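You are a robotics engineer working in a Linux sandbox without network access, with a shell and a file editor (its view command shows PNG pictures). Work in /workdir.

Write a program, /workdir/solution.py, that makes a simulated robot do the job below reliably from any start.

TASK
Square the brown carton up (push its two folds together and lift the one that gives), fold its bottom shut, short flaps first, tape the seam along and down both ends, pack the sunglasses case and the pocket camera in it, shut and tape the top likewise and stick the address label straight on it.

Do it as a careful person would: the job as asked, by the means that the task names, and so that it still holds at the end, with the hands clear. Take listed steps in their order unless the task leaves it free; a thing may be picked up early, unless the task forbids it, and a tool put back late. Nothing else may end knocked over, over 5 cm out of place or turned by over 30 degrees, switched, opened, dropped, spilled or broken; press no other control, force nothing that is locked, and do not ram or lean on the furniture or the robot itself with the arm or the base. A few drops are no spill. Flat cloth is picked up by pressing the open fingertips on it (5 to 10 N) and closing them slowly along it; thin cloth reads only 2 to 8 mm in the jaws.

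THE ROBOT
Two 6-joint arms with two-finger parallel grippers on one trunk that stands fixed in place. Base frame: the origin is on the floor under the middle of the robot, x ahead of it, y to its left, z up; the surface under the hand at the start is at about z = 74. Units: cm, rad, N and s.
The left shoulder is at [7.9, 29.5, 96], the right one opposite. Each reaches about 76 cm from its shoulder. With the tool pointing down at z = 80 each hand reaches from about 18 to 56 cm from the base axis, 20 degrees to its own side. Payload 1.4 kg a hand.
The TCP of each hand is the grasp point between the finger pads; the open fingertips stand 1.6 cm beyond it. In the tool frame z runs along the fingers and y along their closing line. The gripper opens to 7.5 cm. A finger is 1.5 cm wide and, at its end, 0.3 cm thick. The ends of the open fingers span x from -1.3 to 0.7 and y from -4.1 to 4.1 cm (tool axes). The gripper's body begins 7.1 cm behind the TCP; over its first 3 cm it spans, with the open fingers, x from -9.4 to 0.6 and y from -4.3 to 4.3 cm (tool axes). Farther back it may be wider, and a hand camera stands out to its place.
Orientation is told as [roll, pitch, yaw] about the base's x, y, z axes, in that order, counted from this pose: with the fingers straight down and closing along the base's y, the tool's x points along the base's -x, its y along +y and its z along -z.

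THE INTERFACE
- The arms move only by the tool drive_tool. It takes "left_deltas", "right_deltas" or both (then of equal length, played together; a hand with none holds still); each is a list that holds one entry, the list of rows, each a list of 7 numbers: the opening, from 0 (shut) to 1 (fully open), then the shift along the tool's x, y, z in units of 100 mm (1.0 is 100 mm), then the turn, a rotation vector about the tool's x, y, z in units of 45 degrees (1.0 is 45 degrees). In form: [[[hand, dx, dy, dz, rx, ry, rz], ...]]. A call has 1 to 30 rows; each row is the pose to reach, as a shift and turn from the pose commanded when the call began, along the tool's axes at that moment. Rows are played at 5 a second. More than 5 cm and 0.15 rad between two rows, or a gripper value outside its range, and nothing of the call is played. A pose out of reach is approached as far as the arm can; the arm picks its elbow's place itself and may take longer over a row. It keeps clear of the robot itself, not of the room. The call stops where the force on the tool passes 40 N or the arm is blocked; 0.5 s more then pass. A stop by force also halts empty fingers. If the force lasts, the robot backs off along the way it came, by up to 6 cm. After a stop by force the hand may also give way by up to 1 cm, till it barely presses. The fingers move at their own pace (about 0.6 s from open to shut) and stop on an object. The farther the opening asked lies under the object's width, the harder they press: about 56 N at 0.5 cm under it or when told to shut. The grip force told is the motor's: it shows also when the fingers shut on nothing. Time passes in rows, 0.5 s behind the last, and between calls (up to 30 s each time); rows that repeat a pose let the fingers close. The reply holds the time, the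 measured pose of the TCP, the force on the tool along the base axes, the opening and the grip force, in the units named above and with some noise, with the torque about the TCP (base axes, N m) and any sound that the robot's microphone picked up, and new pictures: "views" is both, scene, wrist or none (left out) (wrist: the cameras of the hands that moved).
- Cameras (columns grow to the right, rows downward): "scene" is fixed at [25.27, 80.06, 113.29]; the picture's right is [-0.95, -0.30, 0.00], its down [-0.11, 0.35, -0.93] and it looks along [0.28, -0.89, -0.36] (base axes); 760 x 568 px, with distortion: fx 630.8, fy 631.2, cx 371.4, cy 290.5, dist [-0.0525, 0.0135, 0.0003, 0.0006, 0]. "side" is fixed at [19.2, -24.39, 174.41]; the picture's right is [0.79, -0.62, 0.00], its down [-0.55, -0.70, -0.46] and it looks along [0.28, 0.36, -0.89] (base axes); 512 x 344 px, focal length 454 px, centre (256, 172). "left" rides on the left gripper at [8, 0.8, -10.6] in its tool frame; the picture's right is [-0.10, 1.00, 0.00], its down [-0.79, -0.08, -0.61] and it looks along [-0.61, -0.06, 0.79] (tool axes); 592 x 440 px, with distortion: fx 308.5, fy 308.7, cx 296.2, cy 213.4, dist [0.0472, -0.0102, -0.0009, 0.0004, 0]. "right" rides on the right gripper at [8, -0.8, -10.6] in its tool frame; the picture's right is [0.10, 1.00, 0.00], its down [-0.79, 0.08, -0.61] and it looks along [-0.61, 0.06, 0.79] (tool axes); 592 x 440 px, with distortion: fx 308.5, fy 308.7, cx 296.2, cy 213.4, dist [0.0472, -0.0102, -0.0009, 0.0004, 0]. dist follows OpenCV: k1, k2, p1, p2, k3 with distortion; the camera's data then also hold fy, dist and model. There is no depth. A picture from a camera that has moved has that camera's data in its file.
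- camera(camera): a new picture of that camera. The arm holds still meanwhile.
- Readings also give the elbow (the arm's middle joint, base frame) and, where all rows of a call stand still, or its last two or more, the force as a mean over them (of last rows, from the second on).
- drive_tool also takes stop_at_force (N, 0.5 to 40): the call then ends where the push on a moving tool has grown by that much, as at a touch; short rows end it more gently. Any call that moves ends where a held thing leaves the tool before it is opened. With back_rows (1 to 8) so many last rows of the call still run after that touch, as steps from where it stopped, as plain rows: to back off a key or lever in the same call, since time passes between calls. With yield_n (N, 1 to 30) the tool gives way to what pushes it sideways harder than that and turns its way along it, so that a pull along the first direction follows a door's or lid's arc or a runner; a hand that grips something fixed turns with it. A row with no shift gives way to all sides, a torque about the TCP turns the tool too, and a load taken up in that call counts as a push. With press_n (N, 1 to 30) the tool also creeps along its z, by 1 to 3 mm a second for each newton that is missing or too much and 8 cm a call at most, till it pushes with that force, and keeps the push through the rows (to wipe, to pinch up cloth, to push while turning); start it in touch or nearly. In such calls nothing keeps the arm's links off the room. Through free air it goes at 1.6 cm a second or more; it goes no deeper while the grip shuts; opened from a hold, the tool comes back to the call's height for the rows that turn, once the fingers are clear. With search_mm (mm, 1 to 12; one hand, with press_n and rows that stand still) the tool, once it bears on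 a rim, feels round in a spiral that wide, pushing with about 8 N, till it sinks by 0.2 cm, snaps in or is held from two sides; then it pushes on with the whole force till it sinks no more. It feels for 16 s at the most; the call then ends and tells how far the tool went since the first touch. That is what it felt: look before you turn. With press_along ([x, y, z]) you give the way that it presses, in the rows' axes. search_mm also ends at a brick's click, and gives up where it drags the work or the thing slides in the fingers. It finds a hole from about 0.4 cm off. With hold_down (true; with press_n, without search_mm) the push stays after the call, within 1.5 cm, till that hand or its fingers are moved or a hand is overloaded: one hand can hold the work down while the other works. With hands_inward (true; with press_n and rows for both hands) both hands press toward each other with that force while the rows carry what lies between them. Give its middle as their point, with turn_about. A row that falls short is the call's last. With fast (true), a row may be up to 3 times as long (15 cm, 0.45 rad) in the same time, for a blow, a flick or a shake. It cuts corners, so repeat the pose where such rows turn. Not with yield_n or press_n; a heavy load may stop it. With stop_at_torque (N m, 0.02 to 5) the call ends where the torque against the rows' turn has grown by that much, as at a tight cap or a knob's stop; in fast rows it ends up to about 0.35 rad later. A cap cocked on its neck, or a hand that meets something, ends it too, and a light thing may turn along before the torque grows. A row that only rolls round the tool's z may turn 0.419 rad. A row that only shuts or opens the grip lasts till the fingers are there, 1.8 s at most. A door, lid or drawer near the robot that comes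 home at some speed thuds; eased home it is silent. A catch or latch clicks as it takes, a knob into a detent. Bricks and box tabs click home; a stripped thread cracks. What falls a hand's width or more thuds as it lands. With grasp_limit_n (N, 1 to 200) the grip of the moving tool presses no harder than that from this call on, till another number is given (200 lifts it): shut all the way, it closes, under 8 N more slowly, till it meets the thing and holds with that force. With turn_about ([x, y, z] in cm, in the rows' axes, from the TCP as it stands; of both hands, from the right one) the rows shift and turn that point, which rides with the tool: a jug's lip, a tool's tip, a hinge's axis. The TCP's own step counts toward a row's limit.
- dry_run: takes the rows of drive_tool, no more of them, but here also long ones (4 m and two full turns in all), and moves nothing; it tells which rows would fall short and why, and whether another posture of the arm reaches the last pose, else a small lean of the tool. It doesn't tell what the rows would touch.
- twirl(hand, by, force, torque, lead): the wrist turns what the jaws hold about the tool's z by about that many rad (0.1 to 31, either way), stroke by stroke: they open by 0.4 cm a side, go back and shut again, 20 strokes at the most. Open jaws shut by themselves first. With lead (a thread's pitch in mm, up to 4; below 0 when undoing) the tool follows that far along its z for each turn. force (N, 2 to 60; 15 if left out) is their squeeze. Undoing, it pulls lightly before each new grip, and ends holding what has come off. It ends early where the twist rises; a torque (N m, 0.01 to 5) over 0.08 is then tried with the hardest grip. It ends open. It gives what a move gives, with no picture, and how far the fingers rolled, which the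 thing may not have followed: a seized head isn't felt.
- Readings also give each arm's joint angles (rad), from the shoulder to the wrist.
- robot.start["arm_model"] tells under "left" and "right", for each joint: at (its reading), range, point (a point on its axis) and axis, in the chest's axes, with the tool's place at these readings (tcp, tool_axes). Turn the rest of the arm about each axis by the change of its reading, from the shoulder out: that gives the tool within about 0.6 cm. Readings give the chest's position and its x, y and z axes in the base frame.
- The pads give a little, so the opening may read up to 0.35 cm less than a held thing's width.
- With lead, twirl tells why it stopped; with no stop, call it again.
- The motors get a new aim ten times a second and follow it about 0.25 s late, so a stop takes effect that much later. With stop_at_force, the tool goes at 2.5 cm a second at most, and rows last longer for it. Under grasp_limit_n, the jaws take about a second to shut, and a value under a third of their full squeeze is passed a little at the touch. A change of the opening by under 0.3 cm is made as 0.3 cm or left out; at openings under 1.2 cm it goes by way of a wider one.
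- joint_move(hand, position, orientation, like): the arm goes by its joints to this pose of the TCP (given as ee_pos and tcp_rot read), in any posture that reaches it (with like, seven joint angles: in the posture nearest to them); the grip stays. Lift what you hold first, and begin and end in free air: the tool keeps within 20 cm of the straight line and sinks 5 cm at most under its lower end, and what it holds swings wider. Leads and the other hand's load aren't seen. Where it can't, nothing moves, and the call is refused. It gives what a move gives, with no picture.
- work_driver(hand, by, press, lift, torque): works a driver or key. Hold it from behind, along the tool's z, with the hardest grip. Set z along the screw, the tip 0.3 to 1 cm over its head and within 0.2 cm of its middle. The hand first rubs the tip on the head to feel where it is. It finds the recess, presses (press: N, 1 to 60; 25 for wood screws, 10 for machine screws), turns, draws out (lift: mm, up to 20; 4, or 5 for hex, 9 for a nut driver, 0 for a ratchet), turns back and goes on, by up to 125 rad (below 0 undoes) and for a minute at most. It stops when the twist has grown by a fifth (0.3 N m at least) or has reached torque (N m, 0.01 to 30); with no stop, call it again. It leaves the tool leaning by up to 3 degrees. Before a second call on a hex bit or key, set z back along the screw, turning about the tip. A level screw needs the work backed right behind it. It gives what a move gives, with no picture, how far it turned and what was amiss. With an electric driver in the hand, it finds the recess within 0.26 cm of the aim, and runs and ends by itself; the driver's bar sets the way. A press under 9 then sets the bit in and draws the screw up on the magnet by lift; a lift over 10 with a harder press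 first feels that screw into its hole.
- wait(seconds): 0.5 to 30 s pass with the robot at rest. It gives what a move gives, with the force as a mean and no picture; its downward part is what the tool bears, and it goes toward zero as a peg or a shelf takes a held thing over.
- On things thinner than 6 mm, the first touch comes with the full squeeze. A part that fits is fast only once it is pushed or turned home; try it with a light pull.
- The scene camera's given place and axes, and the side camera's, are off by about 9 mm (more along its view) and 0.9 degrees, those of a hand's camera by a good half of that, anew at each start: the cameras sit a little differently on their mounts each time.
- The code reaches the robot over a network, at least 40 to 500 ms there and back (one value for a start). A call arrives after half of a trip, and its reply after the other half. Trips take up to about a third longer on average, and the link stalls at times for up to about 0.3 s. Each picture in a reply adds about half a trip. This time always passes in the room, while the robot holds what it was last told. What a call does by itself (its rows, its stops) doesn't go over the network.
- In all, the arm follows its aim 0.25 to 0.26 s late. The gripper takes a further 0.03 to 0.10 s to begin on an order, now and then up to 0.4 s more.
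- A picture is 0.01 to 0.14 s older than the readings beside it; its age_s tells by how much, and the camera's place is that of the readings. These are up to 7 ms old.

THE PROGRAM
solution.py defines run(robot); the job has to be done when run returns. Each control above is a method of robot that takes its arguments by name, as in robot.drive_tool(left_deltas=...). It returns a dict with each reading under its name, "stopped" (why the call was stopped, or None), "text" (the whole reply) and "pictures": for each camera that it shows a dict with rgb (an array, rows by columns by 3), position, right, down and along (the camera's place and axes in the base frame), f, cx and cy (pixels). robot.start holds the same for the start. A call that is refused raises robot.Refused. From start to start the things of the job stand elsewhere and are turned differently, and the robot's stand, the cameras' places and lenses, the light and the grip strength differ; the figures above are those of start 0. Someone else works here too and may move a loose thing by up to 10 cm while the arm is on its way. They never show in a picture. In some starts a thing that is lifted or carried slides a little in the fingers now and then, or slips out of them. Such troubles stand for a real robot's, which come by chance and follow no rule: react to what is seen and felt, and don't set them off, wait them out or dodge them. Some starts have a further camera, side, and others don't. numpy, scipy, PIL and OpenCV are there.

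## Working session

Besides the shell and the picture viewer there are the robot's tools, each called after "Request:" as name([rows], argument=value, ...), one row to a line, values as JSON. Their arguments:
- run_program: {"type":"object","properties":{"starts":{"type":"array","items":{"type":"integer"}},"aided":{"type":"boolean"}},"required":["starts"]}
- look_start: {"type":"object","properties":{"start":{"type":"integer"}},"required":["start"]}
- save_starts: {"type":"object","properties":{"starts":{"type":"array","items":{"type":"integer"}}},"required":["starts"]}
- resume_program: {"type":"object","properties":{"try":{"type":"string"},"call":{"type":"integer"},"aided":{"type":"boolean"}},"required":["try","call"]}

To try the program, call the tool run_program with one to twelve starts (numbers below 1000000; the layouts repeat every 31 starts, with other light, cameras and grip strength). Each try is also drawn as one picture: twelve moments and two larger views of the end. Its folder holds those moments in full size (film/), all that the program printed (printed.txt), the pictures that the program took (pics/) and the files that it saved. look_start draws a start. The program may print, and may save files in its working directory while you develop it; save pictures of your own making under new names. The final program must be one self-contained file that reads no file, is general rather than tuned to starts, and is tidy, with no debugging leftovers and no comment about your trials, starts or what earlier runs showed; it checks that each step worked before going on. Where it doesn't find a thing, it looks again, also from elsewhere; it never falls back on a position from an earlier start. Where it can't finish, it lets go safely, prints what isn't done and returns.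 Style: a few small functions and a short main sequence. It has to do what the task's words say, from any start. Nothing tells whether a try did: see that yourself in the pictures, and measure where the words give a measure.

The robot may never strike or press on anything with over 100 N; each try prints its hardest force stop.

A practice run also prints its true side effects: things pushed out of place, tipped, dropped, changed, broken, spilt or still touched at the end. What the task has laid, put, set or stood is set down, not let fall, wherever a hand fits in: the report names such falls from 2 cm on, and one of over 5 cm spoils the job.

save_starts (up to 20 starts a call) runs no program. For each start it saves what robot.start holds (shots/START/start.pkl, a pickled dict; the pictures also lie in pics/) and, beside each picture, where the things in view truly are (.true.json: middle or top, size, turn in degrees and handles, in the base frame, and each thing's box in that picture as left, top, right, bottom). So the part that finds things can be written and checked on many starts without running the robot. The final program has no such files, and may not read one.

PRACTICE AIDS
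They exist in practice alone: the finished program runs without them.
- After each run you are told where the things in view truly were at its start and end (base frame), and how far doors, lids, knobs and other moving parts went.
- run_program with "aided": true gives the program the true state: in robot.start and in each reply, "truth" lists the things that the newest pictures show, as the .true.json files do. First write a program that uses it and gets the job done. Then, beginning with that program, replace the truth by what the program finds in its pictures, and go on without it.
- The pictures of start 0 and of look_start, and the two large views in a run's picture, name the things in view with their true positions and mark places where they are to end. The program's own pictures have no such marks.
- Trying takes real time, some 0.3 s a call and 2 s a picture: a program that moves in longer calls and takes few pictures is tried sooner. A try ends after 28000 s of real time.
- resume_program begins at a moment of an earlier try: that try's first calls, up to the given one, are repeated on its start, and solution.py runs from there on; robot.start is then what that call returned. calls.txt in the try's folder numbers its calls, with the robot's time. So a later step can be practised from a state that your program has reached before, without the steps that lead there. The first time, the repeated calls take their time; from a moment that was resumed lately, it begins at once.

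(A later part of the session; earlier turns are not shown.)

Request:
run_program(starts=[3,15,26], aided=true)

```text
start 3: the program ran to its end; ended at 78 s after 68 calls; force stops 0; side effects: none; picture: runs/059_start3/film.png
truly, at the start (base frame, cm): brown carton middle [42.8, 20.1, 74.2], turned -99.0 degrees; sunglasses case middle [43.6, -20.8, 77.1], turned -95.0 degrees; brown carton inside top [38.4, 20.8, 81.3], turned -99.0 degrees; pocket camera middle [35.3, -20.1, 76.9], turned -95.0 degrees; address label middle [55.3, -21.7, 82.7], turned -95.0 degrees; brown carton back bottom flap middle [32.2, 7.6, 75.1], turned to 0.0 degrees (shut 90.0, open 0.0); brown carton front bottom flap middle [34.3, 21.4, 74.2], turned to 0.0 degrees (shut 90.0, open 0.0); brown carton left bottom flap middle [35.1, 24.3, 74.8], turned to 0.0 degrees (shut 90.0, open 0.0); brown carton back wall middle [40.7, 6.3, 75.1], turned to 178.0 degrees (shut 90.0, open 0.0); brown carton left wall middle [43.3, 23.1, 74.8], turned to 2.0 degrees (shut 90.0, open 0.0); brown carton back top flap middle [49.2, 5.0, 75.1], turned to 0.0 degrees (shut 90.0, open 0.0); brown carton front top flap middle [51.3, 18.8, 74.2], turned to 0.0 degrees (shut 90.0, open 0.0); brown carton left top flap middle [51.4, 21.8, 74.8], turned to 0.0 degrees (shut 90.0, open 0.0); brown carton right top flap middle [48.4, 2.0, 74.4], turned to -0.0 degrees (shut 90.0, open 0.0); blue tape gun middle [45.5, 41.0, 78.1], turned 0.0 degrees; tape gun board middle [46.2, 41.0, 74.6], turned -90.0 degrees
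truly, at the end (base frame, cm): brown carton middle [42.8, 20.1, 74.2], turned -99.0 degrees; sunglasses case middle [43.6, -20.8, 77.1], turned -95.0 degrees; brown carton inside top [38.4, 20.8, 81.3], turned -99.0 degrees; pocket camera middle [35.3, -20.1, 76.9], turned -95.0 degrees; address label middle [55.3, -21.7, 82.7], turned -95.0 degrees; brown carton back bottom flap middle [32.2, 7.6, 75.1], turned to 0.0 degrees (shut 90.0, open 0.0); brown carton front bottom flap middle [34.3, 21.4, 74.2], turned to 0.0 degrees (shut 90.0, open 0.0); brown carton left bottom flap middle [35.1, 24.3, 74.8], turned to 0.0 degrees (shut 90.0, open 0.0); brown carton back wall middle [40.7, 6.3, 75.1], turned to 178.0 degrees (shut 90.0, open 0.0); brown carton left wall middle [43.3, 23.1, 74.8], turned to 2.0 degrees (shut 90.0, open 0.0); brown carton back top flap middle [49.2, 5.0, 75.1], turned to 0.0 degrees (shut 90.0, open 0.0); brown carton left top flap middle [51.4, 21.8, 74.8], turned to 0.0 degrees (shut 90.0, open 0.0); brown carton front top flap middle [51.3, 18.8, 74.2], turned to 0.0 degrees (shut 90.0, open 0.0); blue tape gun middle [45.5, 41.0, 78.1], turned 0.0 degrees; tape gun board middle [46.2, 41.0, 74.6], turned -90.0 degrees
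truly, parts that move: brown carton back bottom flap turns from 90 (shut) to 0 (open) degrees: 0 at the start, 0 to 0 on the way, 0 at the end; brown carton front bottom flap turns from 90 (shut) to 0 (open) degrees: 0 at the start, 0 to 0 on the way, 0 at the end; brown carton left bottom flap turns from 90 (shut) to 0 (open) degrees: 0 at the start, 0 to 0 on the way, 0 at the end; brown carton back wall turns from 90 (shut) to 0 (open) degrees: 178 at the start, 178 to 178 on the way, 178 at the end; brown carton left wall turns from 90 (shut) to 0 (open) degrees: 2 at the start, 2 to 2 on the way, 2 at the end; brown carton back top flap turns from 90 (shut) to 0 (open) degrees: 0 at the start, 0 to 0 on the way, 0 at the end; brown carton front top flap turns from 90 (shut) to 0 (open) degrees: 0 at the start, 0 to 0 on the way, 0 at the end; brown carton left top flap turns from 90 (shut) to 0 (open) degrees: 0 at the start, 0 to 0 on the way, 0 at the end

start 15: the program ran to its end; ended at 183 s after 122 calls; force stops 0; side effects: none; picture: runs/059_start15/film.png
truly, at the start (base frame, cm): brown carton middle [42.8, 9.9, 74.2], turned -93.0 degrees; sunglasses case middle [49.8, -32.9, 77.1], turned -105.0 degrees; brown carton inside top [38.3, 10.2, 81.3], turned -93.0 degrees; pocket camera middle [41.8, -30.8, 76.9], turned -105.0 degrees; address label middle [61.2, -35.8, 82.7], turned -105.0 degrees; brown carton left bottom flap middle [34.7, 13.3, 74.8], turned to 0.0 degrees (shut 90.0, open 0.0); brown carton front bottom flap middle [34.1, 10.4, 74.2], turned to 0.0 degrees (shut 90.0, open 0.0); brown carton left wall middle [42.9, 12.9, 74.8], turned to 2.0 degrees (shut 90.0, open 0.0); brown carton back bottom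 flap middle [33.5, -3.6, 75.1], turned to 0.0 degrees (shut 90.0, open 0.0); brown carton back wall middle [42.1, -4.0, 75.1], turned to 178.0 degrees (shut 90.0, open 0.0); brown carton right bottom flap middle [33.7, -6.6, 74.4], turned to -0.0 degrees (shut 90.0, open 0.0); brown carton left top flap middle [51.2, 12.5, 74.8], turned to 0.0 degrees (shut 90.0, open 0.0); brown carton right wall middle [41.9, -7.1, 74.4], turned to 2.0 degrees (shut 90.0, open 0.0); brown carton front top flap middle [51.4, 9.5, 74.2], turned to 0.0 degrees (shut 90.0, open 0.0); brown carton back top flap middle [50.7, -4.5, 75.1], turned to 0.0 degrees (shut 90.0, open 0.0); blue tape gun middle [45.5, 31.2, 78.1], turned 4.0 degrees
truly, at the end (base frame, cm): brown carton middle [42.8, 9.9, 74.2], turned -93.0 degrees; sunglasses case middle [49.8, -32.9, 77.1], turned -105.0 degrees; brown carton inside top [38.3, 10.2, 81.3], turned -93.0 degrees; pocket camera middle [41.8, -30.8, 76.9], turned -105.0 degrees; address label middle [61.2, -35.8, 82.7], turned -105.0 degrees; brown carton right bottom flap middle [33.7, -6.6, 74.4], turned to -0.0 degrees (shut 90.0, open 0.0); brown carton back bottom flap middle [33.5, -3.6, 75.1], turned to 0.0 degrees (shut 90.0, open 0.0); blue tape gun middle [45.5, 31.2, 78.1], turned 4.0 degrees; teal t-shirt middle [45.0, 53.1, 77.5], its own corners (two of the hem, then the upper outer ends) [[44.5, 45.0, 74.2], [42.7, 52.6, 74.1], [54.8, 54.7, 74.1], [37.7, 47.0, 74.3]], the middle of its top edge [50.3, 62.3, 74.2], 17% lying open; brown carton right wall middle [41.9, -7.1, 74.4], turned to 2.0 degrees (shut 90.0, open 0.0); brown carton back wall middle [42.1, -4.0, 75.1], turned to 178.0 degrees (shut 90.0, open 0.0); tape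 gun board middle [46.1, 31.2, 74.6], turned -86.0 degrees; brown carton left bottom flap middle [34.7, 13.3, 74.8], turned to 0.0 degrees (shut 90.0, open 0.0); brown carton right top flap middle [50.2, -7.4, 74.4], turned to -0.0 degrees (shut 90.0, open 0.0); brown carton front bottom flap middle [34.1, 10.4, 74.2], turned to 0.0 degrees (shut 90.0, open 0.0)
truly, parts that move: brown carton left bottom flap turns from 90 (shut) to 0 (open) degrees: 0 at the start, 0 to 0 on the way, 0 at the end; brown carton front bottom flap turns from 90 (shut) to 0 (open) degrees: 0 at the start, 0 to 0 on the way, 0 at the end; brown carton left wall turns from 90 (shut) to 0 (open) degrees: 2 at the start, 2 to 2 on the way, 2 at the end; brown carton back bottom flap turns from 90 (shut) to 0 (open) degrees: 0 at the start, 0 to 0 on the way, 0 at the end; brown carton back wall turns from 90 (shut) to 0 (open) degrees: 178 at the start, 178 to 178 on the way, 178 at the end; brown carton right bottom flap turns from 90 (shut) to 0 (open) degrees: -0 at the start, -0 to -0 on the way, -0 at the end; brown carton left top flap turns from 90 (shut) to 0 (open) degrees: 0 at the start, 0 to 0 on the way, 0 at the end; brown carton right wall turns from 90 (shut) to 0 (open) degrees: 2 at the start, 2 to 2 on the way, 2 at the end

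start 26: the program ran to its end; ended at 160 s after 123 calls; force stops 0; side effects: none; picture: runs/059_start26/film.png
truly, at the start (base frame, cm): brown carton middle [41.0, 21.0, 74.2], turned -94.0 degrees; sunglasses case middle [39.4, -20.2, 77.1], turned -152.0 degrees; brown carton inside top [36.5, 21.3, 81.3], turned -94.0 degrees; pocket camera middle [35.4, -12.9, 76.9], turned -152.0 degrees; address label middle [45.0, -30.6, 82.7], turned -152.0 degrees; brown carton back bottom flap middle [31.4, 7.6, 75.1], turned to 0.0 degrees (shut 90.0, open 0.0); brown carton right bottom flap middle [31.6, 4.6, 74.4], turned to -0.0 degrees (shut 90.0, open 0.0); brown carton front bottom flap middle [32.3, 21.6, 74.2], turned to 0.0 degrees (shut 90.0, open 0.0); brown carton back wall middle [40.0, 7.1, 75.1], turned to 178.0 degrees (shut 90.0, open 0.0); brown carton left bottom flap middle [32.9, 24.6, 74.8], turned to 0.0 degrees (shut 90.0, open 0.0); brown carton right wall middle [39.8, 4.0, 74.4], turned to 2.0 degrees (shut 90.0, open 0.0); brown carton left wall middle [41.2, 24.0, 74.8], turned to 2.0 degrees (shut 90.0, open 0.0); lost property board middle [41.6, -24.2, 74.6], turned -152.0 degrees; brown carton back top flap middle [48.6, 6.5, 75.1], turned to 0.0 degrees (shut 90.0, open 0.0); brown carton right top flap middle [48.0, 3.5, 74.4], turned to -0.0 degrees (shut 90.0, open 0.0); brown carton front top flap middle [49.6, 20.4, 74.2], turned to 0.0 degrees (shut 90.0, open 0.0)
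truly, at the end (base frame, cm): brown carton middle [41.0, 21.0, 74.2], turned -94.0 degrees; sunglasses case middle [39.4, -20.2, 77.1], turned -152.0 degrees; brown carton inside top [36.5, 21.3, 81.3], turned -94.0 degrees; pocket camera middle [35.4, -12.9, 76.9], turned -152.0 degrees; address label middle [45.0, -30.6, 82.7], turned -152.0 degrees; blue tape gun middle [39.1, 41.9, 78.1], turned 4.0 degrees; tape gun board middle [39.8, 41.9, 74.6], turned -86.0 degrees; brown carton left bottom flap middle [32.9, 24.6, 74.8], turned to 0.0 degrees (shut 90.0, open 0.0); brown carton front bottom flap middle [32.3, 21.6, 74.2], turned to 0.0 degrees (shut 90.0, open 0.0); brown carton left wall middle [41.2, 24.0, 74.8], turned to 2.0 degrees (shut 90.0, open 0.0); lost property board middle [41.6, -24.2, 74.6], turned -152.0 degrees; brown carton right bottom flap middle [31.6, 4.6, 74.4], turned to -0.0 degrees (shut 90.0, open 0.0); brown carton back bottom flap middle [31.4, 7.6, 75.1], turned to 0.0 degrees (shut 90.0, open 0.0); teal t-shirt middle [40.0, 63.1, 77.5], its own corners (two of the hem, then the upper outer ends) [[39.5, 55.0, 74.2], [37.7, 62.6, 74.1], [49.8, 64.7, 74.1], [32.7, 57.0, 74.3]], the middle of its top edge [45.3, 72.3, 74.2], 17% lying open; label feeder middle [46.3, -32.9, 78.9], turned -152.0 degrees; brown carton right wall middle [39.8, 4.0, 74.4], turned to 2.0 degrees (shut 90.0, open 0.0)
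truly, parts that move: brown carton back bottom flap turns from 90 (shut) to 0 (open) degrees: 0 at the start, 0 to 0 on the way, 0 at the end; brown carton right bottom flap turns from 90 (shut) to 0 (open) degrees: -0 at the start, -0 to -0 on the way, -0 at the end; brown carton front bottom flap turns from 90 (shut) to 0 (open) degrees: 0 at the start, 0 to 0 on the way, 0 at the end; brown carton back wall turns from 90 (shut) to 0 (open) degrees: 178 at the start, 178 to 178 on the way, 178 at the end; brown carton left bottom flap turns from 90 (shut) to 0 (open) degrees: 0 at the start, 0 to 0 on the way, 0 at the end; brown carton right wall turns from 90 (shut) to 0 (open) degrees: 2 at the start, 2 to 2 on the way, 2 at the end; brown carton left wall turns from 90 (shut) to 0 (open) degrees: 2 at the start, 2 to 2 on the way, 2 at the end; brown carton back top flap turns from 90 (shut) to 0 (open) degrees: 0 at the start, 0 to 0 on the way, 0 at the end
```

```bash
cd /workdir; ls; ls src dev; wc -l src/*.py dev/*.py; ls runs | tail -12
```

```text
dev
out.txt
pics
runs
shots
solution.py
src
start0
tmp
dev:
col.py
dry
e1.py
e2.py
e3.py
e4.py
e5.py
e6.py
e7.py
e8.py
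harness.py
kin.py
lib0.py
m.py
mk
mock
mont.py
o
out.txt
reach.py
rp
t1.py
t2.py
t3.py
t4.py
t5.py
t6.py
t7.py
viz.py
x1.py
x2.py
x3.py
x4.py
x5.py
x6.py
x7.py
x8.py
x9.py

src:
a_core.py
b_things.py
c_steps.py
d_taping.py
e_packing.py
f_label.py
   365 src/a_core.py
     7 src/b_things.py
   335 src/c_steps.py
   152 src/d_taping.py
    80 src/e_packing.py
   146 src/f_label.py
    59 dev/col.py
    11 dev/e1.py
    25 dev/e2.py
     8 dev/e3.py
    35 dev/e4.py
    10 dev/e5.py
    32 dev/e6.py
    20 dev/e7.py
    21 dev/e8.py
   122 dev/harness.py
    28 dev/kin.py
   314 dev/lib0.py
     4 dev/m.py
    11 dev/mont.py
    15 dev/reach.py
     5 dev/t1.py
    19 dev/t2.py
    29 dev/t3.py
    12 dev/t4.py
    24 dev/t5.py
    21 dev/t6.py
    15 dev/t7.py
    27 dev/viz.py
     2 dev/x1.py
    34 dev/x2.py
     5 dev/x3.py
     4 dev/x4.py
     7 dev/x5.py
    21 dev/x6.py
     4 dev/x7.py
    18 dev/x8.py
     9 dev/x9.py
  2056 total
051_start15
052_start15
053_start15
054_start15
055_start15
056_start15
057_start0
057_start14
058_start3
059_start15
059_start26
059_start3
```

```bash
cd /workdir; cat src/a_core.py
```

```text
"""Make up the brown carton, pack it, tape it shut and label it.

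Units are cm, degrees and N, in the robot's base frame.
"""
import functools
import itertools
import re
from typing import NamedTuple

import cv2
import numpy as np
from scipy.spatial.transform import Rotation

X, Y, Z = np.eye(3)
ZERO = np.zeros(3)
TABLE = 74.0


class Trouble(Exception):
    """A step did not work and could not be put right."""


# ---------------------------------------------------------------- geometry

def vec(*parts):
    return np.array(parts, float)


def norm(v):
    return float(np.linalg.norm(v))


def unit(v):
    return np.asarray(v, float) / norm(v)


def cosd(angle):
    return np.cos(np.radians(angle))


def sind(angle):
    return np.sin(np.radians(angle))


def wrap(angle, period=360):
    return (angle + period / 2) % period - period / 2


def heading(v):
    return float(np.degrees(np.arctan2(v[1], v[0])))


def turn(axis, angle):
    x, y, z = axis
    K = np.array([[0, -z, y], [z, 0, -x], [-y, x, 0]])
    return np.eye(3) + sind(angle) * K + (1 - cosd(angle)) * K @ K


def rotvec(R):
    return Rotation.from_matrix(R).as_rotvec()


def matrix(rotation_vector):
    return Rotation.from_rotvec(rotation_vector).as_matrix()


class Frame(NamedTuple):
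    """Where a thing is: a point of it and its axes."""
    p: np.ndarray
    R: np.ndarray

    def at(self, x=0.0, y=0.0, z=0.0):
        return self.p + self.R @ vec(x, y, z)

    def local(self, points):
        return (points - self.p) @ self.R

    def moved(self, x=0.0, y=0.0, z=0.0):
        return Frame(self.at(x, y, z), self.R)

    @property
    def yaw(self):
        return heading(self.R[:, 0])


def level(x, y, z, yaw):
    return Frame(vec(x, y, z), turn(Z, yaw))


# ---------------------------------------------------------------- the arms

DOWN = np.diag([-1.0, 1.0, -1.0])
FINGERTIP, WRIST = vec(0, 0, 1.6), vec(-4.4, 0, -16.6)
UPPER_ARM, FOREARM, WRIST_LINK = 26.4, 25.23, 7.4
JOINT_LOW, JOINT_HIGH = vec(-140, -88, -20, -74.2, -88, -118), vec(140, 118, 161, 101.8, 88, 118)
JOINT_STIFFNESS = vec(140, 140, 140, 17.5, 17.5, 17.5)    # N cm per degree
WIDE = 7.5
DECK = (level(0, 0, 77, 0), vec(16, 60, 10))    # what the arms stand on


class Way(NamedTuple):
    """A pose for a hand's working point, with the jaws' opening and the force to push with."""
    p: np.ndarray
    R: np.ndarray
    grip: float = None
    push: np.ndarray = ZERO

    def shifted(self, by):
        return self._replace(p=self.p + by)

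    def jaws(self, grip):
        return self._replace(grip=grip)

    def pushing(self, push):
        return self._replace(push=push)


def tool(azimuth, lean, roll=0.0):
    """Tool axes with the fingers leaning from straight down to point toward an azimuth."""
    return turn(Z, azimuth) @ turn(Y, -lean) @ turn(Z, roll) @ DOWN


def shoulder(side):
    return vec(6, 30 * side, 96)


def arm_joints(side, tcp, R):
    """Joint angles for a pose, and by about how many degrees it lies within the arm's range."""
    wrist = tcp + R @ WRIST - shoulder(side)
    swing = heading(wrist)
    M = turn(Z, -swing) @ R @ DOWN
    pitch, roll = heading((M[2, 2], M[0, 2])), heading((M[1, 1], M[1, 0]))
    lean = -np.degrees(np.arcsin(np.clip(M[1, 2], -1, 1)))
    out, up = norm(wrist[:2]) - 2 + WRIST_LINK * sind(pitch), wrist[2] + WRIST_LINK * cosd(pitch)
    span = np.hypot(out, up)
    elbow = np.degrees(np.arccos(np.clip((span ** 2 - UPPER_ARM ** 2 - FOREARM ** 2) / (2 * UPPER_ARM * FOREARM), -1, 1)))
    lift = heading((up, out)) - heading((UPPER_ARM + FOREARM * cosd(elbow), FOREARM * sind(elbow)))
    q = vec(swing, lift, elbow, pitch + 180 - lift - elbow, lean, roll)
    return q, min((q - JOINT_LOW).min(), (JOINT_HIGH - q).min(), 4 * (UPPER_ARM + FOREARM - span))


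def arm_chain(side, q):
    """The pose for joint angles, with a point on each joint's axis and the axes."""
    A = turn(Z, q[0])
    points = [shoulder(side), shoulder(side) + 2 * A[:, 0]]
    for length, slope in zip((UPPER_ARM, FOREARM, WRIST_LINK), np.cumsum(q[1:4])):
        points.append(points[-1] + length * A @ turn(Y, slope)[:, 2])
    B = A @ turn(Y, q[1:4].sum() - 180)
    C = B @ turn(X, q[4])
    R = C @ turn(Z, q[5]) @ DOWN
    axes = [Z, A[:, 1], A[:, 1], A[:, 1], B[:, 0], C[:, 2]]
    return points[-1] - R @ WRIST, R, np.array(points + points[-1:]), np.array(axes)


def beads(start, end, radius, count):
    return np.column_stack([np.linspace(start, end, count), np.full(count, radius)])


def hand_beads(side, opening):
    """Balls (x, y, z, radius in tool axes) that fill the gripper, its camera and the wrist."""
    parts = [beads((-4.4, 0, -10), (-4.4, 0, -19), 3.0, 4), beads((1, 0, -10), (8, 0, -11), 1.0, 4),
             [(8.4, 0.8 * side, -11.2, 1.8)], beads((-8, 0, -7.2), (-0.8, 0, -7.2), 1.4, 4)]
    for s in (-1, 1):
        plate, finger = s * max(3.1, opening / 2 + 1.3), s * (opening / 2 + 0.2)
        parts += [beads((-8, plate, -7.2), (-0.8, plate, -7.2), 1.4, 4),
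                  beads((-0.3, finger, 0), (-0.5, finger + 0.5 * s, -5), 0.6, 4),
                  beads((-1.9, finger, 0), (-8.4, finger + 0.5 * s, -5.5), 0.6, 6)]
    return np.vstack(parts)


def clearance(balls, blocks):
    """The least distance from balls to blocks, each a frame and its half sizes."""
    least = np.inf
    for frame, half in blocks:
        d = np.abs(frame.local(balls[:, :3])) - half
        least = min(least, (np.linalg.norm(d.clip(0), axis=1) + d.max(1).clip(None, 0) - balls[:, 3]).min())
    return least


def gap_between(balls, others):
    return (np.linalg.norm(balls[:, None, :3] - others[:, :3], axis=2) - balls[:, 3:] - others[:, 3]).min()


class Hand:
    """One arm: what it reads, what it was last told, and the point of it that does the work."""

    def __init__(self, rig, name, side):
        self.rig, self.name, self.side = rig, name, side
        self.point, self.load, self.load_at = FINGERTIP, 0.0, ZERO
        self.way, self.aside = Way(ZERO, DOWN, WIDE), False
        self.read(rig.robot.start)
        self.resync()

    @property
    def other(self):
        return self.rig.hands[self.side > 0]

    def read(self, reply):
        self.tcp = np.array(reply[self.name + "_ee_pos"], float)
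        self.R = Rotation.from_euler("xyz", reply[self.name + "_tcp_rot"]).as_matrix() @ DOWN
        self.opening = reply[self.name + "_gripper_width"]

    @property
    def p(self):
        return self.tcp + self.R @ self.point

    def resync(self):
        """After a stop the robot counts from where the hand is."""
        self.sent, self.bias = (self.tcp, self.R), ZERO
        self.way = Way(self.p, self.R, self.way.grip)

    def work_with(self, point=FINGERTIP, load=0.0, load_at=ZERO):
        """From now on ways are for this point (tool axes), and the arm bears this load."""
        self.way = self.way.shifted(self.way.R @ (point - self.point))
        self.point, self.load, self.load_at = point, load, load_at

    def joints(self, way):
        return arm_joints(self.side, way.p - way.R @ self.point, way.R)

    def balls(self, way):
        """Balls that fill the hand at a way, and the wrist's motor that stands out behind it."""
        balls = hand_beads(self.side, way.grip or 0.0)
        _, _, points, axes = arm_chain(self.side, self.joints(way)[0])
        return np.vstack([np.column_stack([(balls[:, :3] - self.point) @ way.R.T + way.p, balls[:, 3]]),
                          beads(points[4] + 3 * axes[4], points[4] + 7.6 * axes[4], 2.9, 3)])

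    def ease(self, ways, blocks=()):
        """1 if the ways are well in reach and clear of the blocks, under 0 if they are not at all."""
        return min(1.0, *(min(self.joints(w)[1] / 10, clearance(self.balls(w), blocks)) for w in ways))

    def command(self, way):
        """The pose to ask for, so that the soft joints come to rest at the way and push as it says."""
        q = self.joints(way)[0]
        tcp, R, points, axes = arm_chain(self.side, q)
        torque = np.cross(axes, tcp + R @ self.point - points) @ way.push
        torque += np.cross(axes, tcp + R @ self.load_at - points) @ Z * self.load
        bent, bent_R = arm_chain(self.side, q + torque / JOINT_STIFFNESS)[:2]
        return way.p - way.R @ self.point + bent - tcp + self.bias, bent_R @ R.T @ way.R

    def between(self, a, b, share, by_joints):
        if by_joints:
            tcp, R = arm_chain(self.side, (1 - share) * self.joints(a)[0] + share * self.joints(b)[0])[:2]
            return Way(tcp + R @ self.point, R, b.grip)
        R = a.R @ matrix(share * rotvec(a.R.T @ b.R))
        return Way(a.p + share * (b.p - a.p), R, b.grip, a.push + share * (b.push - a.push))

    def rows_needed(self, a, b, step, by_joints):
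        poses = [self.command(self.between(a, b, share, by_joints)) for share in np.linspace(0, 1, 5)]
        rates = [max(norm(p - p0) / step, norm(rotvec(R0.T @ R)) / 0.13) for (p0, R0), (p, R) in zip(poses, poses[1:])]
        return max(1, int(np.ceil(4 * max(rates))))

    def send(self, poses):
        """The poses as rows, which count from the pose that was sent last."""
        (p0, R0), self.sent = self.sent, poses[-1][:2]
        return [[[float(grip / WIDE), *(R0.T @ (p - p0) / 10).tolist(), *(rotvec(R0.T @ R) * 4 / np.pi).tolist()] for p, R, grip in poses]]

    def lag(self):
        """How far the hand is behind its way in the direction it pushes in."""
        return float((self.way.p - self.p) @ unit(self.way.push))

    def miss(self):
        """By how much the hand is off its way, leaving out the direction it pushes in."""
        return self.way.p - self.p - (self.lag() * unit(self.way.push) if self.way.push.any() else ZERO)

    def move(self, *ways, **options):
        return self.rig.move({self: list(ways)}, **options)

    def settle(self, way, **options):
        return self.rig.settle({self: way}, **options)

    def set_jaws(self, grip, **options):
        return self.move(self.way.jaws(grip), hold=2, **options)


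class Rig:
    """Both arms, moved along ways."""

    def __init__(self, robot):
        self.robot, self.heard = robot, ""
        self.left, self.right = self.hands = Hand(self, "left", 1), Hand(self, "right", -1)

    def call(self, name, **arguments):
        reply = getattr(self.robot, name)(**arguments)
        self.heard += f" {reply.get('heard') or ''}"
        if "left_ee_pos" in reply:
            for hand in self.hands:
                hand.read(reply)
        return reply

    def move(self, plans, step=3.5, hold=0, steer=0.0, by_joints=False, **options):
        """Play each hand's ways together. With steer, that share of the miss is made up for from then on."""
        plans = {hand: [ways] if isinstance(ways, Way) else ways for hand, ways in plans.items()}
        rows = {hand: [] for hand in plans}
        for k in range(max(map(len, plans.values()))):
            goals = {hand: ways[min(k, len(ways) - 1)] for hand, ways in plans.items()}
            goals = {hand: way.jaws(hand.way.grip) if way.grip is None else way for hand, way in goals.items()}
            count = max(hand.rows_needed(hand.way, goal, step, by_joints) for hand, goal in goals.items())
            for hand, goal in goals.items():
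                rows[hand] += [hand.between(hand.way, goal, (i + 1) / count, by_joints) for i in range(count)]
                hand.way = goal
        went = self.play({hand: ways + ways[-1:] * hold for hand, ways in rows.items()}, options)
        for hand in plans:
            hand.bias = np.clip(hand.bias + steer * hand.miss(), -3, 3)
        return went

    def play(self, rows, options):
        rows = {hand: self.within_limits(hand, ways) for hand, ways in rows.items()}
        length = max(map(len, rows.values()))
        for first in range(0, length, 30):
            parts = {hand: (poses + poses[-1:] * length)[first:min(first + 30, length)] for hand, poses in rows.items()}
            reply = self.call("drive_tool", **{hand.name + "_deltas": hand.send(part) for hand, part in parts.items()}, **options)
            fell_short = re.search(r"out of reach.*?row (\d+)", reply["text"])
            for hand, part in parts.items():
                if reply["stopped"]:
                    hand.resync()
                elif fell_short:
                    hand.sent = part[int(fell_short[1]) - 1][:2]
            if reply["stopped"] or fell_short:
                return False
        return True

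    @staticmethod
    def within_limits(hand, ways):
        """The poses to send for these ways, with more put in where a step would be too long."""
        poses, (p0, R0) = [], hand.sent
        for way in ways:
            p, R = hand.command(way)
            swing = rotvec(R0.T @ R)
            count = int(max(norm(p - p0) / 4.8, norm(swing) / 0.145)) + 1
            poses += [(p0 + (p - p0) * i / count, R0 @ matrix(swing * i / count), way.grip) for i in range(1, count + 1)]
            p0, R0 = p, R
        return poses

    def settle(self, goals, within=0.2, tries=3, **options):
        """Go to the ways and correct until the readings agree with them."""
        for _ in range(tries):
            if not self.move(goals, hold=1, steer=0.8, **options):
                return False
            if all(norm(hand.miss()) < within for hand in goals):
                break
        return True

    def travel(self, plans):
        """A long way through free air."""
        for hand in plans:
            hand.bias = ZERO
        if not self.move(plans, by_joints=True):
            raise Trouble("an arm was stopped on its way")
        for hand in plans:
            if not hand.load and (norm(hand.miss()) > 1 or norm(rotvec(hand.R.T @ hand.way.R)) > 0.05):
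                self.call("wait", seconds=1)
                hand.resync()


def easiest(options, ease):
    """The first of the options that is easy enough, or else the easiest."""
    best, best_ease = None, -np.inf
    for option in options:
        value = ease(*option)
        if value > best_ease:
            best, best_ease = option, value
        if value >= 1:
            break
    return best
```

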